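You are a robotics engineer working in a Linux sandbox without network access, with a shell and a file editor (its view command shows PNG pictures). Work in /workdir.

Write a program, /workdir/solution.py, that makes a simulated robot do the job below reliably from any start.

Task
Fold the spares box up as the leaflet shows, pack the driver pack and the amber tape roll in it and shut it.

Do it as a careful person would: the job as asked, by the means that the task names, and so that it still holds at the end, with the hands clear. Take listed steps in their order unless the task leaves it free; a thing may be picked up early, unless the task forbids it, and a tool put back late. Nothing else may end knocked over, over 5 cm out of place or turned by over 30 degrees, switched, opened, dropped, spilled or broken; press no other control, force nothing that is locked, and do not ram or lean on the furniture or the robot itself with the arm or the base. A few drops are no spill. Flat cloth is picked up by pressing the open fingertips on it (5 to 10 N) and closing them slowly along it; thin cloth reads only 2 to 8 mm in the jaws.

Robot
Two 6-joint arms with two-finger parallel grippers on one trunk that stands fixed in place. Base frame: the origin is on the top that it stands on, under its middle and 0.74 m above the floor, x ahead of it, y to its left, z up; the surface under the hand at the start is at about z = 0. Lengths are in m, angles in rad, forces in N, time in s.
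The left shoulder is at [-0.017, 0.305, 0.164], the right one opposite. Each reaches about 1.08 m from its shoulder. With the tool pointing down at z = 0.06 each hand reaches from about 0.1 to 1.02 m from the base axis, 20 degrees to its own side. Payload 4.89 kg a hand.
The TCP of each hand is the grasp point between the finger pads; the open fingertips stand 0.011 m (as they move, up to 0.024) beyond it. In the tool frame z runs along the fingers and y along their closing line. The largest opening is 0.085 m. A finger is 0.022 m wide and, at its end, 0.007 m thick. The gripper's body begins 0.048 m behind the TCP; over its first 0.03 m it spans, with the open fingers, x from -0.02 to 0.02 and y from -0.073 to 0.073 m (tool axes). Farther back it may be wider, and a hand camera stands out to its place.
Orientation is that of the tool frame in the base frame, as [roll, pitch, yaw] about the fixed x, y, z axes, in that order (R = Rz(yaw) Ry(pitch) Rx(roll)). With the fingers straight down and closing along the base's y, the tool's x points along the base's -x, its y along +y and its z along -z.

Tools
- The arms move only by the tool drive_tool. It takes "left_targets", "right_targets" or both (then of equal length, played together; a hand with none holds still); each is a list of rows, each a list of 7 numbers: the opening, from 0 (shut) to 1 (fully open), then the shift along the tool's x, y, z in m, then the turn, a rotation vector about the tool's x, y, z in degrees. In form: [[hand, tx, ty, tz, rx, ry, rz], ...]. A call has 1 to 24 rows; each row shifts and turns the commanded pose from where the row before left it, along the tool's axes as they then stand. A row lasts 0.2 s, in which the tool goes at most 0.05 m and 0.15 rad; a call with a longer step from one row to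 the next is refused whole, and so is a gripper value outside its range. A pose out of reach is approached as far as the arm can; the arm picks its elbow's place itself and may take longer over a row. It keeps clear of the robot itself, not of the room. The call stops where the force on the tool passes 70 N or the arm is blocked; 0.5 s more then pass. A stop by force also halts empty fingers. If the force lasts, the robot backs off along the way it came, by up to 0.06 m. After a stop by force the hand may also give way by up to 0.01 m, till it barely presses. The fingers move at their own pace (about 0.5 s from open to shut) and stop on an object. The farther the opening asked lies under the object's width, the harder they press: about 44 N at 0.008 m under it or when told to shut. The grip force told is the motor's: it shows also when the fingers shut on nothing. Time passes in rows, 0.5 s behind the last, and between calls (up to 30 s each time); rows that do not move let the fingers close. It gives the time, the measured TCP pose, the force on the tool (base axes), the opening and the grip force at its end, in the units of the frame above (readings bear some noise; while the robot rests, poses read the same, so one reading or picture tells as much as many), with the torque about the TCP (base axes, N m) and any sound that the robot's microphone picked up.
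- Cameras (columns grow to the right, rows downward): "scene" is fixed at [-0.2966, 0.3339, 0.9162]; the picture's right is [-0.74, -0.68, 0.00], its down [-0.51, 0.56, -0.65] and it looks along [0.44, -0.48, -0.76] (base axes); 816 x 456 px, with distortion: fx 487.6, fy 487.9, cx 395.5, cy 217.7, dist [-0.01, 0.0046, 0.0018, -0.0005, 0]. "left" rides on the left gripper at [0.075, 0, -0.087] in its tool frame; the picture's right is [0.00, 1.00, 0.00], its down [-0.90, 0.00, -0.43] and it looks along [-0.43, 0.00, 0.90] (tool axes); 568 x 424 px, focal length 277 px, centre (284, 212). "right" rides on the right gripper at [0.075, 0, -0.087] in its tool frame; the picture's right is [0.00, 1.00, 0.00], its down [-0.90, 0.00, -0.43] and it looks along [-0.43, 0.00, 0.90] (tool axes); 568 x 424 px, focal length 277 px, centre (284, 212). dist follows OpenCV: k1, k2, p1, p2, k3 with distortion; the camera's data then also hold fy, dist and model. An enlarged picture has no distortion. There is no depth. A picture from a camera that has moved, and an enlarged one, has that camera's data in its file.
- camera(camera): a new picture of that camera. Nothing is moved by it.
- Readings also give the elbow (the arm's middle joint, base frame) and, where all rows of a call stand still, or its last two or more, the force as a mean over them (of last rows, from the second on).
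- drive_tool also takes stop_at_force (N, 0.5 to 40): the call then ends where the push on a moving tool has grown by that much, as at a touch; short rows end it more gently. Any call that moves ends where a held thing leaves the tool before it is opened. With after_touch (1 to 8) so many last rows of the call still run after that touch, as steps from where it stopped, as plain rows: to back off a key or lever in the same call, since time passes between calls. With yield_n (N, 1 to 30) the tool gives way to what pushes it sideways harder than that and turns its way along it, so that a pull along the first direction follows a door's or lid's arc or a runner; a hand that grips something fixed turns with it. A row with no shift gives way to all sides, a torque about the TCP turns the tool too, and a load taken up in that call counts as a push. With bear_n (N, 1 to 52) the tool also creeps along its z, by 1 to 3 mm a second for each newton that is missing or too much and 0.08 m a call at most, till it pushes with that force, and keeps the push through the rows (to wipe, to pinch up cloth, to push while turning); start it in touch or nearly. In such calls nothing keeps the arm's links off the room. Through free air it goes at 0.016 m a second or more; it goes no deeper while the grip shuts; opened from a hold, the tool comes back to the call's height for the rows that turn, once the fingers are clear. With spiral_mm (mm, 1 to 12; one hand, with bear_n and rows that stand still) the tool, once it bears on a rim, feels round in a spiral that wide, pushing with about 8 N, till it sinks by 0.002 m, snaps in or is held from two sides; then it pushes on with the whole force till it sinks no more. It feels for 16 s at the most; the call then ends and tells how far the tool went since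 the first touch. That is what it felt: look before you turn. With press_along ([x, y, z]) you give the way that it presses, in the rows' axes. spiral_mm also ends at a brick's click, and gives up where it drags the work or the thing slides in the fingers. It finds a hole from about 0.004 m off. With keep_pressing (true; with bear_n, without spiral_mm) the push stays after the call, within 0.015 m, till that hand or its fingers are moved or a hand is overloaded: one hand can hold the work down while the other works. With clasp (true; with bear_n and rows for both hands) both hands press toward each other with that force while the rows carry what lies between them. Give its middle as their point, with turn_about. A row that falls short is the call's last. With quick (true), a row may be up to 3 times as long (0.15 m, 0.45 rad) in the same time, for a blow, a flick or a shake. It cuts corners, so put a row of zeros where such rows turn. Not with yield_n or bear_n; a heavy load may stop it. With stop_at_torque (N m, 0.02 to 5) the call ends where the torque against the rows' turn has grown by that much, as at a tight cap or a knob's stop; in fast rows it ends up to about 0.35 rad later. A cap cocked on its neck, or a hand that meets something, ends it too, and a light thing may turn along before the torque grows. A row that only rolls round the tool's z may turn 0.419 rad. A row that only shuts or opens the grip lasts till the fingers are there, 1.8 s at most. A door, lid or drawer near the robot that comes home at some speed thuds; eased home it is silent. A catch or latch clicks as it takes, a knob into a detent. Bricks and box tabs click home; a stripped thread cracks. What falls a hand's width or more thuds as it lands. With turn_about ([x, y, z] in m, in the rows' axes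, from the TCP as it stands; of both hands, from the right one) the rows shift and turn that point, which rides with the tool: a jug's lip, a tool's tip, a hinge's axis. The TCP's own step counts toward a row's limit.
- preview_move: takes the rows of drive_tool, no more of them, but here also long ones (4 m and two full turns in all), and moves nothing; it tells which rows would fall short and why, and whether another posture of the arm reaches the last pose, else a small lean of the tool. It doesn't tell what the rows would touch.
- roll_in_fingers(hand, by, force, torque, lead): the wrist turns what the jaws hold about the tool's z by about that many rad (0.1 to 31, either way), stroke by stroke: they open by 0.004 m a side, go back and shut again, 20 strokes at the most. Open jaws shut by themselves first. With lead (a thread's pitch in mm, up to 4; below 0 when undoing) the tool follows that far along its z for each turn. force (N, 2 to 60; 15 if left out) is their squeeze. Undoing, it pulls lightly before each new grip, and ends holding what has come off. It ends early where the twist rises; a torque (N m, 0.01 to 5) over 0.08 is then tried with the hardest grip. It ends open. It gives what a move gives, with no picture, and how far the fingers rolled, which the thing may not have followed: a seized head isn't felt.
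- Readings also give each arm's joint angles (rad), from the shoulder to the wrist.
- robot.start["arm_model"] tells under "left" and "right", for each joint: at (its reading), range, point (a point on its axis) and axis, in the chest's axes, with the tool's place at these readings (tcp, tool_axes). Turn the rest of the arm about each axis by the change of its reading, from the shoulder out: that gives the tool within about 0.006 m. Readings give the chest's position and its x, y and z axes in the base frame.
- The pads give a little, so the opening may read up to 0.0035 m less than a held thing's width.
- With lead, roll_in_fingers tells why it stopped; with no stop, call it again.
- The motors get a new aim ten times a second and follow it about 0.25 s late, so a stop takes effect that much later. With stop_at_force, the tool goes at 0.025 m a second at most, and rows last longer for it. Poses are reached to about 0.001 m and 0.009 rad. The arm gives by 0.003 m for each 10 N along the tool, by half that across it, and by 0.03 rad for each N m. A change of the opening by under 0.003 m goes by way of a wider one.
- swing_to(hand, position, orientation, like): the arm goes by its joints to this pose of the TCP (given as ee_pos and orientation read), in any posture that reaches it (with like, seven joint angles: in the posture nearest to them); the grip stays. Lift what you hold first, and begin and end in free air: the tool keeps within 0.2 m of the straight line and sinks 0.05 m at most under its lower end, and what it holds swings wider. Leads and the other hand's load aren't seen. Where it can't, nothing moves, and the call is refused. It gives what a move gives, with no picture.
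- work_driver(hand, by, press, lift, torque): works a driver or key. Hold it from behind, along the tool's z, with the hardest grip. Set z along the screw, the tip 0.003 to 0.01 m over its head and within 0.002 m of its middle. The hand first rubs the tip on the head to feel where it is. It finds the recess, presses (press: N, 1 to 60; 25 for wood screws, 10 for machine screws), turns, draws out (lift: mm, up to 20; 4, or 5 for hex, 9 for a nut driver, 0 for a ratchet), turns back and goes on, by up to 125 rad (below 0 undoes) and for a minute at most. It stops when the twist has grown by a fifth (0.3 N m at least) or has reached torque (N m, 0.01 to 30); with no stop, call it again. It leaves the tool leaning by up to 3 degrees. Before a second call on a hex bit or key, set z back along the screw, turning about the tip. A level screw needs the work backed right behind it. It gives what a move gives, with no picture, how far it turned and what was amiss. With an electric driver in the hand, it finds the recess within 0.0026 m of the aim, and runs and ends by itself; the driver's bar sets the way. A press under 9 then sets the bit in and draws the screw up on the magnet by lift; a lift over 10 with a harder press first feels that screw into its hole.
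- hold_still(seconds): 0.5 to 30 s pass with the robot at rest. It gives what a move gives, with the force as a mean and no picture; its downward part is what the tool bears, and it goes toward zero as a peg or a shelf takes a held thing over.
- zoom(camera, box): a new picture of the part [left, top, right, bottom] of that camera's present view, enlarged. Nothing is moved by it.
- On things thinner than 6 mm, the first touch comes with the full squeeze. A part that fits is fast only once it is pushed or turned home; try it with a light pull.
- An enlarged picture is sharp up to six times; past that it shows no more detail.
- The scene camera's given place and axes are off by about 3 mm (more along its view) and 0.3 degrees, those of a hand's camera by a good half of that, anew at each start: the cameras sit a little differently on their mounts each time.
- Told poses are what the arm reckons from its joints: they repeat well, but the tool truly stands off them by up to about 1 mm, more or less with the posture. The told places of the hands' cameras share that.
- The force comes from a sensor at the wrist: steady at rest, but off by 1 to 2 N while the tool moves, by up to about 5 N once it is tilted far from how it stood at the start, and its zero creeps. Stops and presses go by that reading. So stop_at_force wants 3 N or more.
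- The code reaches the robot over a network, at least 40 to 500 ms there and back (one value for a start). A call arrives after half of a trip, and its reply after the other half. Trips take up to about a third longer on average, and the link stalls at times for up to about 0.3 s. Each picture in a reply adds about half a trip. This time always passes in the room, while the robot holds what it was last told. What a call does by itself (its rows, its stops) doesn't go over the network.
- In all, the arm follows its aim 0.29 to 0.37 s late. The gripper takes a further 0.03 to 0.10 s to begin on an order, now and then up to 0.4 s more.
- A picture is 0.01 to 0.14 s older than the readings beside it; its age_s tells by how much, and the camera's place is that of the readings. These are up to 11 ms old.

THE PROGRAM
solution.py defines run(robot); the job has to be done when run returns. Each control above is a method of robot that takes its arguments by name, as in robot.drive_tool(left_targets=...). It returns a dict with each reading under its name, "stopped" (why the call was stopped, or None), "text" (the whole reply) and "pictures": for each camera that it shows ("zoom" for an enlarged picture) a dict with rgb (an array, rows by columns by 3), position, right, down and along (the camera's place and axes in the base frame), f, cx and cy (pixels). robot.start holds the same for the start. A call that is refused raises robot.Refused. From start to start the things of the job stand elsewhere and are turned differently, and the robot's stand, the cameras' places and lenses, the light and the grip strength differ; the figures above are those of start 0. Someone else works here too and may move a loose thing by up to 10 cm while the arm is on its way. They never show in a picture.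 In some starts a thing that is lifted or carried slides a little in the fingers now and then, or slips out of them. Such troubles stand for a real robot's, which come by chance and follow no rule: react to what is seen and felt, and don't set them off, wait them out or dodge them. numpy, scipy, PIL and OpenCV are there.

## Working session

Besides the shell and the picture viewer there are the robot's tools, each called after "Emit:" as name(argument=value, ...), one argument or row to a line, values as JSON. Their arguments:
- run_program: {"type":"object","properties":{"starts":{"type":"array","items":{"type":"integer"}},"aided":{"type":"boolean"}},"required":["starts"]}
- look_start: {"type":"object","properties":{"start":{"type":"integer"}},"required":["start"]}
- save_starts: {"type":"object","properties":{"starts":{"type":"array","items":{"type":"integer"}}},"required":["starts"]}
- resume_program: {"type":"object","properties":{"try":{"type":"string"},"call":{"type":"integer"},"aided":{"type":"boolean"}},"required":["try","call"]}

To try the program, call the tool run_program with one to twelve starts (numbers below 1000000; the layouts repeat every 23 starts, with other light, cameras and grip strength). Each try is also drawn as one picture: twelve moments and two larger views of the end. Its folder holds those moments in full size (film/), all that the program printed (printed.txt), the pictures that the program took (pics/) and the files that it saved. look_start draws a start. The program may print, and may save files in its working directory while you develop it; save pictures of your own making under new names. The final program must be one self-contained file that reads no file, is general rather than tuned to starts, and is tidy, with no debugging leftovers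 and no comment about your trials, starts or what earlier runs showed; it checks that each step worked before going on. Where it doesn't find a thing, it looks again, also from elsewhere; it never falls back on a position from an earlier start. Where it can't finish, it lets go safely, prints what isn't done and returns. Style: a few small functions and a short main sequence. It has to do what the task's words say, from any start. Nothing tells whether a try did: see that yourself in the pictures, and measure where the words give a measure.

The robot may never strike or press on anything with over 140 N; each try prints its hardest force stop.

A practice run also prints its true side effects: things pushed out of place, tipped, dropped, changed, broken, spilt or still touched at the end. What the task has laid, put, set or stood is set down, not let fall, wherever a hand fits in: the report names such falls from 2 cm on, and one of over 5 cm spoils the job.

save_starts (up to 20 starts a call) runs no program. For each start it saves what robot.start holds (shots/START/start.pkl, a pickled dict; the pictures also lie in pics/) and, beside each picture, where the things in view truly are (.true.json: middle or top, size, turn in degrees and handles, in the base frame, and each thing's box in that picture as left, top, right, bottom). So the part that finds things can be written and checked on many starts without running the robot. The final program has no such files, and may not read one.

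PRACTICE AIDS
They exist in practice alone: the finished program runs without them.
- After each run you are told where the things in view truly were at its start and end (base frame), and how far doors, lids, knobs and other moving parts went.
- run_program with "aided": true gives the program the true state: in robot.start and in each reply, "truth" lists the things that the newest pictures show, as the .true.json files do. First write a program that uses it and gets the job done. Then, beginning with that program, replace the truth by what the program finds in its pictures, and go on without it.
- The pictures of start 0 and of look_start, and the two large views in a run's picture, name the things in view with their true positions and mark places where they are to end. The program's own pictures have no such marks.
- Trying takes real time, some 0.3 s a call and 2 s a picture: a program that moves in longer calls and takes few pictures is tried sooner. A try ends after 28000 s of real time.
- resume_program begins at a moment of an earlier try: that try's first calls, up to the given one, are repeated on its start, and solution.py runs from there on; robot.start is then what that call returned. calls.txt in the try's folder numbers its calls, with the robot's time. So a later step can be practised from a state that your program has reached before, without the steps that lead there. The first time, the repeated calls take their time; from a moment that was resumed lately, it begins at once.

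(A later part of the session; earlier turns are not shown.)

```bash
cd /workdir && cat src/f_plan.py src/g_job.py
```

```text
# ---------------------------------------------------------------- planning

# step -> (how far its panel is overbent, where it then rests, seconds that it is held to set, the least that will do)
BENDS = {"side": (149, 85, 28, 77), "front ear": (143, 82, 12, 55), "back ear": (155, 90, 12, 60),
         "wing": (162, 93, 12, 90), "flap": (134, 68, 0.5, 50)}
STAGES = [["side-", "side+"], ["front ear-", "front ear+", "back ear-", "back ear+"], ["hook"], ["tuck"],
          ["wing-", "wing+", "flap"], ["loosen"], [PACK, ROLL], ["shut"]]
ROOMY, SNUG, TIGHT = 0.024, 0.017, 0.012
WORK_RADIUS = 0.66


def in_base(box, poses):
    spin = turn(Z, box[2])
    return [(spin @ p + [box[0], box[1], 0.0], spin @ R, gap) for p, R, gap in poses]


def after(step, folds):
    """The shape that a step is to leave."""
    if step.rstrip("+-") in BENDS:
        return {**folds, step: BENDS[step.rstrip("+-")][1]}
    return {**folds, **{"hook": {"front": 25, "rim": 55, "inner": 2}, "tuck": LOCKED, "loosen": {"back": 10},
                        "shut": SHUT}.get(step, {})}


def steps_left(rig):
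    """Stage by stage, the steps that the box still needs, by its measured folds and the clicks of its tabs."""
    at = lambda *names: sum(rig.folds.get(name, 0) for name in names)
    done = {step: at(step) > BENDS[step.rstrip("+-")][3] for step in CREASES if step.rstrip("+-") in BENDS}
    for mark in "-+":
        done["side" + mark] |= done["front ear" + mark] or done["back ear" + mark]
    for step in ("wing-", "wing+", "flap", "loosen"):
        done[step] = done.get(step) or at("back") > 3 or rig.packed
    done["tuck"] = rig.clicks >= 2 and at("front") > 78
    done["hook"] = at("front") > 12 and at("rim", "inner") > 28
    done.update({name: name in rig.packed for name in BERTHS})
    done["shut"] = at("back") > 80 and at("back", "lid") > 173
    stages = [[step for step in stage if not done[step]] for stage in STAGES]
    return [stage for stage in stages if stage]


def ways_to(step, folds):
    """The strokes for the working hand and those for the helping hand."""
    kind, side = step.rstrip("+-"), 1 if step.endswith("+") else -1
    if kind == "shut":
        return list(lid_strokes()), list(guide_strokes())
    if kind in ("hook", "tuck", "loosen"):
        strokes = {"hook": hook_strokes(), "tuck": tuck_strokes(folds), "loosen": loosen_strokes()}[kind]
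        spots = [(0, -0.01)] if kind == "loosen" else [(0, 0.045), (0, 0.115)]
        return list(strokes), list(hold_strokes(spots, folds, depth=0.013))
    upto = BENDS[kind][0] + 4 * (folds.get(step, 0) > 50)
    end = -1 if kind == "front ear" else 1
    spots = {"side": [(-side * 0.05, -0.025), (-side * 0.05, 0.025)], "flap": [(0, 0.175), (0, 0.2)],
             "wing": [(-side * 0.045, 0.18), (-side * 0.045, 0.25)]}.get(kind, [(-side * 0.03, -end * 0.04), (0, -end * 0.115)])
    strokes = (ear_strokes if "ear" in kind else fold_strokes)(step, folds, upto, BENDS[kind][2])
    return list(strokes), list(hold_strokes(spots, folds, {**folds, step: upto}))


class Choice:
    """Strokes to choose from, with their key poses stacked for checking them all at once."""

    def __init__(self, strokes):
        self.strokes = strokes
        keys = [key_poses(stroke) for stroke in strokes]
        count = max(map(len, keys), default=0)
        keys = [poses + poses[-1:] * (count - len(poses)) for poses in keys]
        self.places, self.axes = (np.array([[pose[i] for pose in poses] for poses in keys]) for i in (0, 1))
        self.gap = max((pose[2] for poses in keys for pose in poses), default=0.0)

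    def check(self, hand, box, room):
        """Of the strokes in reach: their numbers, first joint angles, spheres and clearance."""
        q = joints_for(hand, place(box, self.places), turn(Z, box[2]) @ self.axes)
        usable = np.flatnonzero(abs(q[..., 5] - q[:, :1, 5]).max(1) < np.pi)
        spheres = arm_spheres(hand, q[usable], self.gap)
        return usable, q[usable, 0], spheres, room.arm_gaps(spheres).min(-1)


def key_poses(stroke):
    """The first pose of a stroke and those others that differ enough to be checked each."""
    poses = [pose for leg, _ in stroke for pose in leg]
    ends = np.array([np.r_[p, p - TOOL * R[:, 2]] for p, R, _ in poses])
    apart, keys = cdist(ends, ends), [0]
    while apart[keys].min(0).max() > 0.035:
        keys.append(apart[keys].min(0).argmax())
    return [poses[i] for i in keys]


def pair_up(rig, box, works, helps, enough=None):
    """The clearest pairing of a working and a helping stroke: (clearance, working hand, its stroke, the other's).
    With `enough`, the first one that is so clear."""
    best, best_score = (-1.0, None, None, None), -1.0
    for hand in HANDS:
        numbers, starts, spheres, clear = works.check(hand, box, rig.room)
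        if not (clear >= (enough or TIGHT)).any():
            continue
        mates, mate_starts, mate_spheres, mate_clear = helps.check(other(hand), box, rig.room)
        mate_effort = abs(mate_starts - rig.joints(other(hand))).sum(1)
        for i in np.flatnonzero(clear >= (enough or TIGHT)):
            cost = 0.0012 * (mate_effort + abs(starts[i] - rig.joints(hand)).sum())
            limit = np.minimum(mate_clear, min(clear[i], ROOMY))
            hopeful = np.flatnonzero((limit >= (enough or TIGHT)) & (limit - cost > best_score))
            for pose in spheres[i, ::-1]:
                limit[hopeful] = np.minimum(limit[hopeful], gaps(mate_spheres[hopeful], pose).min(-1))
                hopeful = hopeful[limit[hopeful] >= (enough or TIGHT)]
            for j in hopeful:
                if limit[j] - cost[j] > best_score:
                    best, best_score = (limit[j], hand, works.strokes[numbers[i]], helps.strokes[mates[j]]), limit[j] - cost[j]
            if enough and best[1]:
                return best
    return best


def rehearsal():
    """For each step: the strokes of both hands and the card that stands or sweeps above the table."""
    folds, steps = {}, {}
    for stage in (stage for stage in STAGES if PACK not in stage):
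        for step in stage:
            shape = folds
            for sibling in stage:
                shape = shape if sibling == step else after(sibling, shape)
            moving = {"hook": "front", "tuck": "front", "loosen": "back", "shut": "back"}.get(step, step)
            swept = [box_spheres((0, 0, 0), {**shape, moving: a}, 0.03, 0.003) for a in (10, 45, 90)]
            steps[step] = (*map(Choice, ways_to(step, shape)), np.concatenate(swept))
        folds = after(step, shape)
    return steps


STEPS = rehearsal()


def moved(box, spheres):
    return np.c_[place(box, spheres[:, :3]), spheres[:, 3]]


def card_room(rig, box, card):
    """How clear the card's spheres are of the room, the robot's feet and the table's edge, with the box here."""
    card = moved(box, card)
    return min(on_map(rig.room.to_edge, box) - 0.05, gaps(card[card[:, 2] > CARD], FEET), rig.room.gaps(card),
               WORK_RADIUS - np.hypot(card[:, 0], card[:, 1]).max())


def step_fits(rig, box, step, enough):
    """Whether the step can be done with the box here, with so much clearance."""
    if step in BERTHS:
        return solo(rig, list(grip_strokes(SIZES[step][1], 0)), [berth(box, step)])[0] > enough
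    works, helps, swept = STEPS[step]
    pressed = PANELS["lid" if step.rstrip("+-") in ("wing", "flap") else "floor"][3]
    return (on_map(rig.room.to_edge, place(box, pressed)).min() > enough - TIGHT and card_room(rig, box, swept) > enough - 0.006
            and pair_up(rig, box, works, helps, enough)[1] is not None)


def steps_that_fit(rig, box, stages, enough):
    """How many of the steps to come can be done with the box here."""
    count = 0
    for stage in stages:
        fit = sum(step_fits(rig, box, step, enough) for step in stage)
        count += fit
        if fit < len(stage):
            break
    return count


def slides(rig, stages, turning, margin):
    """Ways (lists of places) along which the box could slide, those to the most useful places first."""
    card, weight = box_spheres((0, 0, 0), rig.folds, 0.04, 0), np.array([1, 1, 0.003])
    room_at = lambda box: min(card_room(rig, box, card), margin)
    between = lambda a, b: np.linspace(a, b, 2 + int(np.linalg.norm((b - a) * weight) / 0.02))[1:]
    places, rooms, ways = rig.box[None], [room_at(rig.box)], [[rig.box]]
    for count in range(3000 if turning else 900):
        wish = rig.random.uniform([0.03, -0.3, rig.box[2] - 90 * turning], [0.42, 0.3, rig.box[2] + 90 * turning])
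        if len(places) < count / 8:
            wish = rig.random.choice(places) + rig.random.normal(size=3) * [0.01, 0.01, 3 * turning]
        apart = np.linalg.norm((places - wish) * weight, axis=1)
        near = apart.argmin()
        new = places[near] + (wish - places[near]) * min(0.02 / apart[near], 1)
        if (room := room_at(new)) >= rooms[near]:
            places, rooms, ways = np.vstack([places, new]), rooms + [room], ways + [ways[near] + [new]]
    effort = np.linalg.norm((places - rig.box) * weight, axis=1)
    for enough in (ROOMY, SNUG):
        found = []
        for i in np.argsort(effort * rig.random.uniform(0.02, 1, len(places)))[1:]:
            count = steps_that_fit(rig, places[i], stages, enough)
            found += [(count - 5 * effort[i], i)] if count else []
            if len(found) == 100:
                break
        for _, i in sorted(found, reverse=True):
            corners = shortened(ways[i], lambda a, b: all(room_at(box) == margin for box in between(a, b)))
            yield np.concatenate([corners[:1], *map(between, corners, corners[1:])])


def solo(rig, strokes, way):
    """The hand and stroke that stay clearest with the box at each place of the way: (clearance, hand, stroke)."""
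    choice, options = Choice(strokes), [(-9.0, -1.0, None, None)]
    for hand in HANDS if strokes else ():
        clear, joints = np.full((len(way), len(strokes)), -1.0), np.zeros((len(way), len(strokes), 6))
        mate = arm_spheres(other(hand), joints_for(other(hand), *ASIDE[other(hand)][:2]), 0.0)
        for row, angles, box in zip(clear, joints, way):
            usable, q, spheres, room = choice.check(hand, box, rig.room)
            row[usable], angles[usable] = np.minimum(room, gaps(spheres, mate).min(-1) - BODY_MARGIN), q
        clear = np.where(abs(np.diff(joints[..., 5], axis=0)).max(0, initial=0) < 2, clear.min(0), -1.0)
        score = np.minimum(clear, 0.04) - 0.002 * abs(joints[0] - rig.joints(hand)).sum(1)
        options.append((score.max(), clear[score.argmax()], hand, strokes[score.argmax()]))
    return max(options, key=lambda option: option[0])[1:]


def viewpoints(hand):
    """Poses to look from: places, axes, joint angles and the arm's spheres."""
    grid = np.array(list(itertools.product(np.arange(0.08, 0.5, 0.06), np.arange(-0.72, 0.35, 0.07), (0.25, 0.36), range(0, 360, 45))))
    places, axes = grid[:, :3] * MIRROR[hand], np.array([down(yaw) for yaw in grid[:, 3]])
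    q = joints_for(hand, places, axes)
    usable = ~np.isnan(q).any(1)
    return places[usable], axes[usable], q[usable], arm_spheres(hand, q[usable], 0.0)


VIEWPOINTS = {hand: viewpoints(hand) for hand in HANDS}


def watch_poses(rig, points, whim=0.0):
    """For both hands, poses that together show the points from near by; `whim` mixes chance in."""
    sides = []
    for hand in HANDS:
        places, axes, q, spheres = VIEWPOINTS[hand]
        eyes = places + axes @ CAMERA_PLACE
        rays = (points - eyes[:, None]) @ axes @ CAMERA_AXES.T
        u, v = rays[..., 0] / rays[..., 2], rays[..., 1] / rays[..., 2]
        sight = ((abs(u) < 0.92) & (abs(v) < 0.68) & ~behind_fingers(u, v + 0.05, 0.0)) / np.linalg.norm(rays, axis=-1) ** 0.5
        cost = 0.02 * abs(q - rig.joints(hand)).max(1) + whim * rig.random.random(len(q))
        best = np.argsort(cost - sight.mean(1) + 9 * (rig.room.arm_gaps(spheres) < 0.03))[:250]
        best = best[rig.room.arm_gaps(spheres[best]) >= 0.03]
        free = [~screened(eyes[i], points, np.r_[FEET, spheres[i, TRUNK_LINKS]]) for i in best]
        sides.append((best, sight[best] * free, cost[best]))
    (lefts, a, cost_a), (rights, b, cost_b) = sides
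    score = (np.maximum(a[:, None], b) + 0.3 * np.minimum(a[:, None], b)).mean(-1) - cost_a[:, None] - cost_b
    for i, j in zip(*np.unravel_index(np.argsort(-score, axis=None), score.shape)):
        picks = dict(zip(HANDS, (lefts[i], rights[j])))
        if gaps(*(VIEWPOINTS[hand][3][k] for hand, k in picks.items())) > 0.04:
            return {hand: (VIEWPOINTS[hand][0][k], VIEWPOINTS[hand][1][k], 0.0) for hand, k in picks.items()}
    return ASIDE


# ---------------------------------------------------------------- looking

SURVEY = [((0.38, -0.25), 60), ((0.38, -0.15), 120), ((0.38, -0.25), -30), ((0.22, -0.2), -90), ((0.2, -0.15), 180)]


def look_round(rig):
    """Views from high over the table. Poses that take an elbow out wait till the walls have been seen."""
    views = []
    for hand in HANDS:
        rig.drive(hand, [above(rig.aim[hand], LEAFLET_TOP[1] + 0.03)], 0.008)
        rig.drive(hand, [shifted(above(rig.aim[hand], 0.41), 0, 0.0)])
    for spot, yaw in SURVEY:
        poses = {hand: (np.r_[spot, 0.45] * MIRROR[hand], down(yaw * MIRROR[hand][1]), 0.0) for hand in HANDS}
        rig.gather({hand: pose for hand, pose in poses.items()
                    if rig.room.gaps(arm_spheres(hand, joints_for(hand, *pose[:2]), 0.0)[5:]) > 0.02})
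        views += snap(rig)
        if len(views) >= 4:
            rig.room.walls = [side * (table_end(views, side * Y, 0.48) or 1.0) for side in (-1, 1)]
    return views


def survey(rig):
    """Finds the blank, the table's extent and what else stands on it."""
    views, room = look_round(rig), rig.room
    rig.box = find_blank(views, {})
    for view in views:
        view.layers["other card"][ndimage.binary_dilation(view.silhouette(box_solids(rig.box, {}))[::2, ::2], iterations=5)] = -1
    room.leaflet = find(views, "leaflet")
    for view in views:
        view.hide_leaflet(room.leaflet)
    behind, ahead = table_end(views, -X, 0.03) or 0.07, table_end(views, X, 0.03) or FARTHEST_AHEAD
    x, y = MAP[..., 0], MAP[..., 1]
    room.to_edge = np.minimum.reduce([x + behind, ahead - x, y - room.walls[0], room.walls[1] - y])
    clutter = ndimage.binary_opening(seen_at(views, "other card", MAP + CLUTTER_TOP / 2 * Z) > 0.3, np.ones((15, 15)))
    clutter[0, 0] = True
    room.to_clutter = CELL * ndimage.distance_transform_edt(~clutter)
    views += look(rig)
    calibrate(rig, views)
    for name in SIZES:
        locate(rig, name, views)
    bare = seen_at(views, "grey", MAP) > 0
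    for spot in [*box_spheres(rig.box, {}, 0.04, 0), *rig.items.values()]:
        bare |= np.hypot(x - spot[0], y - spot[1]) < 0.055
    room.bare_around = CELL * ndimage.distance_transform_edt(bare & (room.to_edge > 0))


def watch(rig, points, whim):
    """Views of the points from both hands, or else from where the hands have got to."""
    for more in (0, 0.3, 0.6):
        with contextlib.suppress(Failed):
            rig.gather(watch_poses(rig, points, whim + more))
            break
    return snap(rig)


def look(rig, rival=None, whim=0.0):
    """Brings both cameras over the box and measures its place and its folds, which may also be like the rival ones.
    What doesn't match or is unexpected is seen from other sides too."""
    shapes, views = [rig.folds], []
    if rival not in (None, rig.folds):
        shapes += [rival, {name: (rival.get(name, 0) + rig.folds.get(name, 0)) / 2 for name in CREASES}]
    for count in range(4):
        views += watch(rig, box_spheres(rig.box, rig.folds, 0.1, 0)[:, :3], whim + 0.3 * count)
        guesses = [rig.box] + [find_blank(views, shape) for shape in shapes[:2] if count]
        fits = [measure_box(views, guess, shapes + [{}] * (count > 1)) for guess in guesses]
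        box, folds = max(fits, key=lambda fit: agreement(views, *fit))
        expected = all(abs(folds[name] - rig.folds.get(name, 0)) < 25 for name in folds)
        if agreement(views, box, folds) > 0.92 - 0.04 * count and (expected or count):
            rig.box, rig.folds = box, folds
            return views
    raise Failed("the box isn't seen in a shape that it can have")


def locate(rig, name, views):
    """Notes where a loose thing is; if these views don't show it, looks from elsewhere."""
    around = rig.items.get(name, rig.box)
    for count in range(8):
        if (pose := find(views, name)) is not None:
            rig.items[name] = pose
            return
        reach = np.linspace(-1, 1, 7) * (0.05 + 0.08 * count)
        views = watch(rig, place(around, lattice(reach, reach)), 0.3 * count)
    raise Failed(f"the {name} isn't found")


def follow(rig, views):
    """Notes things that aren't where they were; a packed one that lies badly has to be packed again."""
    for name, known in rig.places().items():
        pose = find(views, name)
        if pose is None or name in rig.packed and lies_inside(rig.box, name, pose):
            continue
        if np.linalg.norm((pose - known)[:2]) > 0.03:
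            rig.items[name] = pose
            rig.packed.discard(name)


# ---------------------------------------------------------------- the loose things

EDGE_PUSH, JAMMED, ARM_STIFFNESS = 10.5, 25.0, 3200.0     # N, N, N/m


def start_of(frame, stroke):
    return in_base(frame, stroke[0][0])[0]


def swept_by(frames, stroke):
    return hand_spheres([pose for frame in frames for pose in in_base(frame, key_poses(stroke))]).reshape(-1, 4)


def perform(rig, hand, frame, legs):
    unloaded = rig.force(hand)
    for previous, leg in zip([None] + legs, legs):
        poses, amount = leg
        lift = rig.measured(hand)[0][2] - rig.aim[hand][0][2] + 0.0003 if previous is SKIM else 0.0
        if poses:
            rig.drive(hand, [shifted(pose, lift * Z) for pose in in_base(frame, poses)], amount, wary=previous is WARY)
        else:
            rig.wait(amount)
        push, outward = rig.force(hand) - unloaded, heading(frame[2] - 90)
        if leg is FEEL:
            frame = frame + outward * (push @ outward - EDGE_PUSH) / ARM_STIFFNESS
        if leg is EASY and (np.linalg.norm(push) > JAMMED or rig.opening(hand) > rig.aim[hand][2] + 0.015):
            raise Failed("the card is jammed")


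def back_off(rig):
    """Lets go and lifts both hands clear of the work."""
    for hand in sorted(HANDS, key=lambda hand: -rig.aim[hand][0][2]):
        loose = (*rig.measured(hand), min(rig.opening(hand) + 0.012, FULL_OPEN))
        if loose[0][2] < 0.15:
            with contextlib.suppress(Failed):
                rig.drive(hand, [loose, above(loose, 0.14)], 0.012)


def plan_carry(rig, name, source, targets):
    """How to take a thing to the first target that allows it (hand, stroke, its frames at both ends), or None."""
    things = rig.obstacles(but=name)
    spins = np.arange(0, 180, 30) - source[2] if name == ROLL else [0]
    grips = list(zip((0, 90), SIZES[name][1::-1]))
    for (across, width), enough, target, lean in itertools.product(grips, (ROOMY, TIGHT), targets, (0, 15, 30)):
        options = []
        for spin, flip in itertools.product(spins, (0, 180)):
            ends = [np.add(source, [0, 0, across + spin]), np.add(target, [0, 0, across + flip])]
            strokes = [stroke for stroke in grip_strokes(width, lean) if all(
                gaps(hand_spheres(in_base(end, phase[0][0])), things).min() > 0 for end, phase in zip(ends, phases(stroke)[::3]))]
            options.append((*solo(rig, strokes, ends), *ends))
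        best = max(options, key=lambda option: min(option[0], 0.04))
        if best[0] >= enough:
            return best[1:]
    return None


def draw_out(rig, name):
    """Feels for the top of a thing that the jaws can't get round, and draws it into the open, or over if it stands up."""
    here, things = rig.items[name], np.r_[FEET, rig.obstacles(but=name)]
    spots = [here + reach * heading(a) for reach in (0.02, 0.04) for a in range(0, 360, 30)]
    around = np.array([thing_spheres(name, spot) for spot in spots])
    way = [here, spots[np.minimum(gaps(around, things), rig.room.gaps(around)).argmax()]]
    strokes = [stroke for stroke in hold_strokes([(0, 0)], {}, depth=0.003, height=SIZES[name][2])
               if gaps(swept_by(way, stroke), things) > 0]
    clear, hand, stroke = solo(rig, strokes, way)
    if clear < TIGHT:
        raise Failed(f"the {name} can't be reached")
    rig.gather({hand: start_of(here, stroke)})
    with contextlib.suppress(Failed):
        rig.drive(hand, in_base(here, stroke[1][0]), 0.004, wary=True)
    bearing = shifted(rig.aim[hand], -0.003 * Z)
    rig.drive(hand, [bearing, shifted(bearing, way[1] - here)], 0.005)
    back_off(rig)
    locate(rig, name, snap(rig, [hand]))


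def line_up(rig, name, targets):
    """Brings an open hand over a thing, till it sees it there: like plan_carry, with the thing's place as last seen."""
    for _ in range(6):
        seen = rig.items[name]
        if not (plan := plan_carry(rig, name, seen, targets)):
            break
        hand, stroke, source, target = plan
        reach, _, lower, _ = phases(stroke)
        rig.gather({hand: start_of(source, reach)})
        if not rig.route(hand, start_of(target, lower), name):
            targets = [spot for spot in targets if np.linalg.norm((spot - target)[:2]) > 0.1] or targets
            continue
        locate(rig, name, snap(rig, [hand]))
        off = rig.items[name] - seen
        off[2] = wrap(2 * off[2]) / 2 if name == PACK else 0
        if np.linalg.norm(off * [1, 1, 0.001]) < 0.01 and np.allclose(rig.aim[hand][0], start_of(source, reach)[0], atol=0.003):
            return hand, stroke, source + off, target
    return None


def carry(rig, name, targets):
    """Takes a thing to one of the targets and looks where it has ended; tells whether it was set down, not lost."""
    if not (plan := line_up(rig, name, targets)):
        draw_out(rig, name)
        return False
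    hand, stroke, source, target = plan
    reach, take, lower, let_go = phases(stroke)
    perform(rig, hand, source, reach + take)
    misgripped = min(abs(rig.opening(hand) - width) for width in SIZES[name][:2]) > 0.008
    if misgripped or not rig.travel(hand, start_of(target, lower), load=name):
        target = source
    if rig.opening(hand) > 0.006:
        rig.items[name] = target
        perform(rig, hand, target, lower)
    if set_down := rig.opening(hand) > 0.006:
        perform(rig, hand, target, let_go)
    else:
        back_off(rig)
    locate(rig, name, snap(rig, [hand]))
    return set_down


def free_spots(rig, name, busy, appeal):
    """Places for a thing on the bare table, clear of the busy spheres; those of most appeal first."""
    spots = MAP[::4, ::4][rig.room.bare_around[::4, ::4] > 0.055]
    balls = np.c_[spots, np.full(len(spots), 0.045)][:, None]
    taken = np.r_[FEET, rig.obstacles(but=name), busy, box_spheres(rig.box, rig.folds, 0.04, 0)]
    balls = balls[(np.minimum(rig.room.gaps(balls), gaps(balls, taken)) > 0.04) & (np.linalg.norm(spots, axis=1) < WORK_RADIUS + 0.05)]
    elbow_room = lambda ball: 3 * min(on_map(rig.room.bare_around, ball[0]), 0.11) + 2 * min(gaps(ball, FEET), 0.14)
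    balls = sorted(balls, key=lambda ball: -appeal(ball) - elbow_room(ball))
    chosen = []
    for x, y, *_ in np.reshape(balls, (-1, 4)):
        if all(np.hypot(x - spot[0], y - spot[1]) > 0.05 for spot in chosen):
            chosen.append((x, y, rig.items[name][2]))
    return chosen[:40]


def clear_away(rig, busy):
    """Parks the loose things that lie within the busy spheres, well out to the side."""
    for name in list(rig.items) * 3:
        here = rig.items[name][:2]
        if gaps(np.array([[*here, 0.0, 0.045]]), busy) < 0.012:
            appeal = lambda ball: min(gaps(ball, busy), 0.15) + min(abs(ball[0, 1]), 0.45) - 0.4 * np.linalg.norm(ball[0, :2] - here)
            carry(rig, name, free_spots(rig, name, busy, appeal))


def pack(rig, name, choosy):
    """Sets a thing down in the open box, if need be by way of a place between; if choosy, also one that has fallen in."""
    targets = [berth(rig.box, name)]
    if choosy or not lies_inside(rig.box, name, rig.items[name]):
        if not plan_carry(rig, name, rig.items[name], targets):
            spots = free_spots(rig, name, FEET, lambda ball: -np.linalg.norm(ball[0, :2] - rig.box[:2]))
            targets = [spot for spot in spots if plan_carry(rig, name, spot, targets)]
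        if not (carry(rig, name, targets) and lies_inside(rig.box, name, rig.items[name])):
            return
    del rig.items[name]
    rig.packed.add(name)


# ---------------------------------------------------------------- the box

def confirm(rig):
    """Makes sure that the box still lies where it was seen."""
    box = fit_box(snap(rig), rig.box, rig.folds, sizes=(16, 8, 4, 2))[1]
    if np.linalg.norm((box - rig.box) * [1, 1, 0.002]) > 0.008:
        raise Failed("the box has moved")


def slide_box(rig, stages):
    """Slides the box to where both hands can work on it."""
    handles = list(handle_strokes(rig.folds))
    strokes = handles or list(hold_strokes([(0, 0.05), (0.05, 0), (-0.05, 0), (0, -0.05), (0, 0.2)], rig.folds, depth=0.005))
    for way in (way for margin in (TIGHT, 0.005) for way in slides(rig, stages, bool(handles), margin)):
        clear, hand, stroke = solo(rig, strokes, way)
        if clear > TIGHT:
            break
    else:
        raise Failed("there is no room to fold the box")
    clear_away(rig, np.concatenate([swept_by(way, stroke)] + [box_spheres(box, rig.folds, 0.04, 0) for box in way[1:]]))
    rig.gather({hand: start_of(rig.box, stroke)})
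    confirm(rig)
    take, let_go = phases(stroke)
    perform(rig, hand, way[0], take)
    rig.drive(hand, [in_base(box, take[-1][0])[-1] for box in way], 0.015 if handles else 0.005, 0.06)
    perform(rig, hand, way[-1], let_go)
    rig.box = way[-1]


def fold(rig, step):
    """One hand holds the box while the other folds."""
    _, hand, stroke, hold = pair_up(rig, rig.box, *map(Choice, ways_to(step, rig.folds)))
    if hand is None:
        raise Failed("the hands have no room")
    helper = other(hand)
    clear_away(rig, swept_by([rig.box], stroke))
    rig.gather({hand: start_of(rig.box, stroke), helper: start_of(rig.box, hold)})
    confirm(rig)
    rig.folds = after(step, rig.folds)
    for helping, working in itertools.zip_longest(phases(hold), phases(stroke), fillvalue=[]):
        perform(rig, helper, rig.box, helping)
        perform(rig, hand, rig.box, working)


def attempt(rig, stages, tries):
    """Does the next step, or slides the box to where it can be done, and looks what has come of it."""
    step = next((step for step in stages[0] if step_fits(rig, rig.box, step, TIGHT + 0.001)), None)
    job, before = step or "room for " + stages[0][0], rig.folds
    tries[job] += 1
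    if tries[job] > (5 if step in STEPS else 9):
        raise Failed(f"'{job}' didn't work out")
    try:
        if step is None:
            slide_box(rig, stages)
        elif step in BERTHS:
            pack(rig, step, tries[job] < 6)
        else:
            fold(rig, step)
    except (Failed, rig.robot.Refused) as trouble:
        print(f"Looking again, as {trouble}.")
        back_off(rig)
    rival = after(job, before) if rig.folds == before else before
    follow(rig, look(rig, None if step == "tuck" and rig.clicks >= 2 else rival, 0.2 * (tries[job] > 1)))


def run(robot):
    rig, tries = Rig(robot), collections.Counter()
    try:
        survey(rig)
        while stages := steps_left(rig):
            attempt(rig, stages, tries)
    except (Failed, robot.Refused) as trouble:
        back_off(rig)
        print(f"Stopped, as {trouble}. Not done: {', '.join(sum(steps_left(rig), []))}.")
```

```bash
cd /workdir && cat src/e_strokes.py; cat dev/rp.py dev/b dev/at dev/lf.py; cat dev/t3.py
```

```text
# ---------------------------------------------------------------- strokes
# A stroke is a list of legs (poses in the blank's frame, metres a row); a leg without poses is a
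# pause in seconds. BREAK parts its phases, SKIM lifts the next leg just off the table as it is felt,
# WARY gives the next leg up at a touch, FEEL sets the push on the blank's front edge by the force
# sensor, and EASY makes sure that nothing is jammed. Each function lists the ways to do its job,
# for the planner to choose from.

HOVER, WALL_TOP, FRONT_FACE = 0.085, 0.0539, -0.0832
BREAK, SKIM, WARY, FEEL, EASY = (([], 0.5) for _ in range(5))
GENTLY = 0.0016     # metres a row where the fingers meet something hard


def phases(stroke):
    return [list(legs) for is_break, legs in itertools.groupby(stroke, lambda leg: leg is BREAK) if not is_break]


def touch_pose(point, R, push, gap=0.0):
    """The pose that puts the fingertips' foremost corner or edge along `push` at the point."""
    ahead = R.T @ push
    ahead = np.where(abs(ahead) > 0.05, np.sign(ahead), 0)
    corner = [ahead[0] * FINGER_WIDE / 2, ahead[1] * (gap / 2 + FINGER_THICK), tip_depth(gap)]
    return np.asarray(point) - R @ corner, R, gap


def tip_pose(point, R, gap=0.0):
    """The pose that has the point between the fingertips."""
    return np.asarray(point) - tip_depth(gap) * R[:, 2], R, gap


def above(pose, height=HOVER):
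    return shifted(pose, max(height + tip_depth(pose[2]) - pose[0][2], 0) * Z)


def arc(crease, way, radius, degrees):
    return crease + radius * (np.cos(np.radians(degrees)) * way + np.sin(np.radians(degrees)) * Z)


def sprung(degrees):
    """About where a crease comes to rest after it was folded this far."""
    return max(0.6 * (degrees - 15), 0)


def press_stroke(pose, depth):
    """Stands the shut fingers on the card and bears on it; then lets go."""
    near, clear = shifted(pose, 0.01 * Z), shifted(pose, 0.01 * Z - 0.08 * pose[1][:, 2])
    return [([clear, near], 0.04), ([shifted(pose, -depth * Z)], GENTLY), BREAK, ([near], 0.004), ([clear], 0.04)]


def hold_strokes(spots, *shapes, depth=0.01, height=CARD):
    """Ways to hold the blank down at one of these spots, clear of the panels in these shapes."""
    raised = np.concatenate([box_spheres((0, 0, 0), folds, 0.009) for folds in shapes])
    leans = [(0, 0)] + [(22, toward) for toward in range(0, 360, 45)]
    for (x, y), (lean, toward), yaw in itertools.product(spots, leans, range(0, 360, 90)):
        stroke = press_stroke(touch_pose([x, y, height], down(toward + yaw, lean, toward), -Z), depth)
        if gaps(hand_spheres(fine_steps(stroke[0][0][:1] + stroke[1][0], 0.02, 1)[:-1]), raised).min() > 0.005:
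            yield stroke


def pry_legs(crease, way, length, R, upto, push=0.007):
    """Pushes on a flat panel's edge and takes it up by friction, so that it stays off the table."""
    at = lambda point: touch_pose(point - 0.003 * Z, R, -way)
    outside = at(crease + (length + 0.006) * way)
    rise = [at(arc(crease, way, length - push, a)) for a in np.linspace(0, upto, 1 + upto // 9)]
    return [([above(outside), shifted(outside, 0.007 * Z)], 0.04), ([outside], 0.001), SKIM, ([outside] + rise[:1] * 3, GENTLY),
            (rise[1:], 0.004), ([at(crease + (length + 0.006) * way + 0.8 * length * Z)], 0.012)]


def carry_legs(crease, way, length, R, upto):
    """Gets under the edge of a panel that stands off the table and takes it over to `upto`."""
    def at(a):
        face = CARD / 2 * (np.sin(np.radians(a)) * way - np.cos(np.radians(a)) * Z)
        tip = arc(crease, way, length - 0.002, a) - 0.01 * Z if a < 90 else arc(crease, way, length - 0.012, a)
        return touch_pose(np.maximum(tip + face, [-1, -1, 0.003]), R, -way)

    outside = touch_pose(crease + (length + 0.006) * way + 0.0015 * Z, R, -way)
    over = [at(a) for a in np.linspace(np.degrees(0.012 / length), upto, 2 + int(upto / 13))]
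    back = [shifted(at(a), 0.004 * way) for a in np.linspace(upto - 20, sprung(upto) - 8, 4)]
    return [([outside], 0.03), (over + over[-1:], 0.01), (back + [above(shifted(back[-1], 0.008 * way))], 0.03)]


def fold_strokes(name, folds, upto, pause):
    """Ways to overbend a side wall, a wing or the flap."""
    _, crease, way, outline = PANELS[name]
    length = ((outline - crease) @ way).max()
    for along, flip in itertools.product((-0.02, 0.02), (0, 180)):
        R, at = down(np.degrees(np.arctan2(way[1], way[0])) + flip), crease + along * abs(np.cross(way, Z))
        catch, over, back = carry_legs(at, way, length, R, upto)
        begin = pry_legs(at, way, length, R, 55) if folds.get(name, 0) < 15 else [([above(catch[0][0])], 0.04)]
        yield begin + [catch, over, ([], pause), back]


def ear_strokes(name, folds, upto, pause):
    """Ways to overbend an ear, pushing low and far out so that its wall stays up, and to set that square again."""
    _, crease, way, _ = PANELS[name]
    corners = np.array([[x * 0.011, y * 0.012, z] for x in (-1, 1) for y in (-1, 1) for z in (-0.006, -0.022)])
    for yaw in range(0, 360, 45):
        R, path = down(yaw), []
        for a in [-18, *np.linspace(5, upto, 12), upto - 35, sprung(upto) + 10, sprung(upto) - 20]:
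            frame, shift = panel_frame(name, {**folds, name: a})
            outward = -frame[:, 2]
            spot = frame @ (crease * [0.945, 1, 1] + 0.044 * way - CARD / 2 * Z) + shift
            ahead, level = -corners @ R.T @ outward, outward * [1, 1, 0]
            along = np.average(corners @ R.T @ frame @ way, weights=np.exp(ahead / 0.002))
            path.append(tip_pose(spot + ahead.max() * level / (level @ level) - along * frame @ way, R))
        inward = -np.sign(crease[0]) * X
        beside, square = (touch_pose(0.8 * crease * Y + 0.04 * Z - out * inward, R, inward) for out in (0.115, 0.0885))
        yield [([above(path[0]), path[0]], 0.04), (path[1:-3], 0.016), ([], pause),
               (path[-3:] + [above(path[-1]), above(beside), beside], 0.04), ([square, square], 0.012), ([beside, above(beside)], 0.04)]


def on_inner(front, rim, inner, radius, yaw, lean=0, gap=0.0):
    """The pose with the inward finger on the inner wall's back, this far from its crease.
    With gap None the other finger is at the front wall."""
    frame, shift = panel_frame("inner", {"front": front, "rim": rim, "inner": inner})
    tilt = turn(X, lean)
    profile = np.array([[0, 0, 0], [0, FINGER_THICK, 0], [0, 0.0125, 0.007]]) @ tilt.T
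    pad = frame @ (PANELS["inner"][1] - radius * Y - CARD / 2 * Z) + shift - profile[np.argmax(profile @ frame[:, 2])]
    gap = (pad[1] - FRONT_FACE + 0.002) / tilt[1, 1] if gap is None else gap
    return tip_pose(pad - gap / 2 * tilt[:, 1], down(yaw, lean, -90), gap)


def hook_strokes():
    """Ways to raise the front wall, straddle the lower of its two top creases and kink that one."""
    crease, length = PANELS["front"][1], 0.1058
    for yaw, sideways in itertools.product((0, 180), (90, 270)):
        def astride(front, lean, gap, past=0.01):
            R = down(yaw, lean, 90)
            return tip_pose(folded("rim", {"front": front}, PANELS["rim"][1]) + past * R[:, 2], R, gap)

        over = [astride(30, -25, 0.06, -0.075), astride(25, -25, 0.06, -0.03), astride(65, -20, 0.04, -0.02),
                astride(68, -20, 0.025)]
        kink = [astride(front, lean, 0.011) for front, lean in [(68, -20), (60, -5), (50, 10)]]
        bend = [astride(front, lean, 0.011, -0.015) for front, lean in [(45, 10), (25, 20), (12, 32)]]
        back = [astride(20, -5, 0.03, past) for past in (-0.015, -0.075)]
        pry = pry_legs(crease, -Y, length, down(sideways), 78, 0.0045)
        # A first small lift leaves the edge off the table, so that the finger then reaches past it.
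        nudge = [shifted(pry[3][0][-1], 0.011 * Z - out * Y) for out in (0, 0.01)]
        pry[4:4] = [(nudge, 0.003), *pry[1:4], FEEL]
        yield pry + [(over, 0.02), (kink, 0.008), (bend, 0.01), ([], 8), (back, 0.02)]


def tuck_strokes(folds):
    """Ways to roll the inner wall over, pinch it to the front wall, rake its tabs to their slots and press them home."""
    lever = 0.022 if folds.get("rim", 0) + folds.get("inner", 0) > 85 else 0.033
    for yaw in (0, 180):
        R = down(yaw)
        jaw = lambda gap: tip_pose([0, FRONT_FACE + gap / 2, 0.007], R, gap)
        raise_up = [on_inner(*at, 0.036, yaw, 30, 0.055) for at in [(5, 40, 0), (25, 50, 3), (45, 55, 5), (65, 58, 5), (85, 62, 5)]]
        roll = [on_inner(90, rim, inner, lever, yaw, lean, None) for rim, inner, lean in
                [(80, 6, 30), (90, 10, 30), (92, 25, 30), (92, 40, 26), (90, 55, 18), (90, 65, 8)]]
        shut, loose = shifted(jaw(0.01), 0, 0.0), shifted(jaw(0.01), 0, 0.03)
        rim = tip_pose([0, -0.0795, WALL_TOP], R)
        yield [([shifted(raise_up[0], 0.05 * Z)] + raise_up, 0.012), *[([p], 0.008) for p in roll], EASY,
               ([jaw(gap) for gap in np.linspace(0.034, 0.01, 6)] + [shut, shut], 0.005),
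               ([shifted(shut, (up * Z - out * Y) / 1000) for out, up in [(3, 4), (8, 4), (8, 0), (1, 0), (1, -4), (1, 1)]], GENTLY),
               ([loose, loose, above(loose, 0.07), above(shut, 0.07), above(shut, 0.07), shifted(rim, 0.008 * Z)], 0.03),
               ([shifted(rim, -0.014 * Z)] * 2, GENTLY),
               ([shifted(rim, 0.004 * Z)], 0.004), ([above(rim)], 0.04)]


def loosen_strokes():
    """Ways to lift the lid by a wing, so that the back wall's crease gives before the lid's."""
    for side, yaw, lean in itertools.product((1, -1), (90, 270), (0, 20)):
        def at(back, gap):
            frame, shift = panel_frame("back", {"back": back})
            p, R, _ = tip_pose([side * 0.0818, 0.225, 0.02], down(yaw, lean, 90))
            return frame @ p + shift, frame @ R, gap
        yield [([above(at(0, 0.028)), at(0, 0.028)], 0.04), ([at(a, 0.0) for a in (0, *range(0, 43, 6))], 0.03),
               ([at(42, 0.028), shifted(at(42, 0.028), 0.04 * Z)], 0.03)]


def lid_strokes():
    """Ways for the hand at the back to raise the back wall and push the lid down, in stages."""
    R = down(90, 25, 90)
    behind = lambda y, z, lean: touch_pose([0, y, z], down(90, lean, 90), -Y)

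    def push(*angles):
        frames = [panel_frame("lid", {"back": 89, "lid": a}) for a in angles]
        return [touch_pose(frame @ (PANELS["lid"][1] + (0.07 if a < 62 else 0.048) * Y - CARD / 2 * Z) + shift, R,
                           -Y if a < 62 else Y - Z) for a, (frame, shift) in zip(angles, frames)]

    for lean in (0, -15):
        rise = [behind(y - 0.0004 * lean, z, lean) for y, z in
                [(0.315 - 0.0006 * lean, 0.006), (0.281, 0.004), (0.278, 0.017), (0.27, 0.043), (0.255, 0.075)]]
        rise += [behind(*at) for at in [(0.238, 0.104, lean / 2), (0.2, 0.135, 0), (0.15, 0.15, 5), (0.115, 0.13, 25), (0.0835, 0.122, 25)]]
        yield [([above(rise[0], 0.13), rise[0]], 0.04), (rise, 0.01), (push(10, 20, 30, 40, 50, 58), 0.01), EASY, BREAK,
               (push(65), 0.003), BREAK, (push(73, 82), 0.003), BREAK, ([above(push(82)[0], 0.12)], 0.02)]


def guide_strokes():
    """Ways for the hand at the front to hold the tray, steer the flap in and press the lid home."""
    R, upright = down(-90, 22, -90), down(-90, 8, -90)
    hold = press_stroke(shifted(tip_pose([0, FRONT_FACE, WALL_TOP], R), 0.004 * R[:, 0]), 0.009)
    guide = lambda *spots: [touch_pose([0, y, z], upright, Y) for y, z in spots]
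    on_lid = lambda *heights: [touch_pose([0, -0.053, WALL_TOP + z], R, -Z) for z in heights]
    yield hold[:-1] + [(guide((-0.11, 0.085)), 0.012), BREAK,
                       (guide((-0.088, 0.085), (-0.078, 0.078), (-0.07, 0.07), (-0.07, 0.06)), 0.005), BREAK,
                       (guide((-0.09, 0.062), (-0.09, 0.115)) + on_lid(0.06, 0.035), 0.01),
                       (on_lid(0.002), 0.004), ([], 10), BREAK, (on_lid(0.012), GENTLY), (on_lid(0.07), 0.02)]


def handle_strokes(folds):
    """Ways to pinch an upright wall, to slide the box by it."""
    walls = [([side * 0.0863, y, 0.025], 90) for side, name in ((-1, "side-"), (1, "side+"))
             if 70 < folds.get(name, 0) < 110 for y in (-0.04, 0.04)]
    if folds.get("inner", 0) > 80:
        walls.append(([0, -0.0783, 0.025], 0))
    for (spot, yaw), flip, lean in itertools.product(walls, (0, 180), (0, 25, -25)):
        shut = tip_pose(spot, down(yaw + flip, lean, yaw))
        loose = shifted(shut, 0, 0.04)
        if lean * spot[1] <= 0:
            yield [([above(loose), loose], 0.04), ([shut, shifted(shut, 0.001 * Z)], 0.01), BREAK,
                   ([shut, loose, above(loose)], 0.04)]


def grip_strokes(width, lean):
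    """Ways to reach for a low thing across its y axis, take it, set it down and let it go."""
    for yaw, sign in itertools.product((0, 180), (1, -1) if lean else [1]):
        firm = tip_pose([0, 0, 0.004 + FINGER_WIDE / 2 * np.sin(np.radians(lean))], down(yaw, sign * lean, yaw), width)
        wide, shut, loose = (shifted(firm, 0, gap) for gap in (min(width + 0.03, FULL_OPEN), 0.0, width + 0.012))
        yield [([above(wide, 0.11), shifted(wide, 0.022 * Z)], 0.03), WARY, ([wide], 0.004), BREAK,
               ([shut, shut, above(shut, 0.075)], 0.02), BREAK,
               ([above(shut, 0.075), shifted(shut, 0.014 * Z)], 0.02), ([shifted(shut, 0.002 * Z)], GENTLY), BREAK,
               ([shifted(loose, 0.002 * Z)] * 2 + [above(loose, 0.11)], 0.03)]
exec(open('/workdir/dev/fake.py').read().split("if __name__=='__main__'")[0])
print=builtins.print; np.set_printoptions(precision=3)
def replay(run,start,i=-1):
    d=f'/workdir/runs/{run:03d}_start{start}'; p=pickle.load(open(sorted(glob.glob(d+'/p*.pkl'))[i],'rb')); r=p['reading']
    f=Fake(0); f.P={h:(np.array(r[h+'_ee_pos']),Rotation.from_euler('xyz',r[h+'_orientation']).as_matrix(),0.0) for h in HANDS}; f.start=f.rep()
    rig=Rig(f); rig.room.__dict__.update(pickle.load(open(d+'/room.pkl','rb'))[0]); rig.box,rig.folds,rig.items=p['box'],p['folds'],p['items']
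    return rig
def chart(rig):
    r=rig.room; im=np.uint8(np.dstack([np.clip(r.bare_around*2000,0,255),(r.to_edge>0)*80+(r.bare_around>0.06)*100,(r.to_clutter==0)*255]))
    P=lambda p:tuple(int(v) for v in ((np.array(p[:2])-MAP[0,0,:2])/CELL)[::-1])
    for s in box_spheres(rig.box,rig.folds,0.01,0): cv2.circle(im,P(s),1,(0,140,200),-1)
    for s in FEET[FEET[:,2]<0.2]: cv2.circle(im,P(s),int(s[3]/CELL),(200,200,200))
    for q in rig.items.values(): cv2.circle(im,P(q),7,(255,255,255),2)
    if r.leaflet is not None: cv2.polylines(im,[np.array([P(q) for q in place(r.leaflet,[[-.21,0,0],[.21,0,0],[.21,.2,0],[-.21,.2,0]])])],True,(0,255,255))
    return im[::-1,::-1]
#!/bin/bash
cd /workdir; cat src/*.py dev/dbg.py $(for x in "$@"; do echo dev/$x.py; done) > solution.py; python3 -m py_compile solution.py
#!/bin/bash
# at run start tag [n]: state before the n-th occurrence of a step
cd /workdir/dev; d=$(printf "../runs/%03d_start$2" $1)
p=$(grep -E "^# |<t=" $d/log.txt | grep -B1 -m${4:-1} -F "# $3" | grep "<t=" | tail -1 | sed 's/.* p\([0-9]*\) .*/\1/'); python3 st.py $1 $2 $p
import pickle,glob,sys
for d in sorted(glob.glob(f'/workdir/runs/{sys.argv[1]}_*')):
    last={}; out=[]
    for f in sorted(glob.glob(d+'/p[0-9]*.pkl')):
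        p=pickle.load(open(f,'rb'))
        for n in ('box leaflet','motor carton'):
            t=p['truth'].get(n)
            if t and not t.get('old'):
                v=(*t['centre'],t['yaw'])
                if n in last and last[n][0]!=v: out.append((n,last[n],v,p['tag'],f[-7:-4]))
                last[n]=v,f[-7:-4]
    if out: print(d[-11:],*out)

def _run(robot):
    rig=begin(robot); k=1
    for step,depth in [(0.005,0.005),(0.015,0.005),(0.03,0.005),(0.002,0.005),(0.015,0.002),(0.015,0.009),(0.005,0.009),(0.005,0.002)]:
        k=-k; peek(rig,'scene'); peek(rig,'left'); rig.box=b=true_box(); way=[b,b+k*0.09*heading(60)]
        clear,hand,stroke=solo(rig,list(hold_strokes([(0,0.05)],{},depth=depth)),way)
        rig.gather({hand:start_of(b,stroke)}); take,let_go=phases(stroke); perform(rig,hand,b,take); show(rig,'on',[hand])
        rig.drive(hand,[in_base(f,take[-1][0])[-1] for f in way],step,0.06); show(rig,'end',[hand]); perform(rig,hand,way[-1],let_go); peek(rig,hand); peek(rig,other(hand))
        print('RESULT',step,depth,hand,round(np.degrees(np.arccos(-stroke[0][0][0][1][2,2]))),((true_box()-b)*[1,1,0])@heading(60)/(k*0.09),TRUTH['spares box'].get('old'))
```

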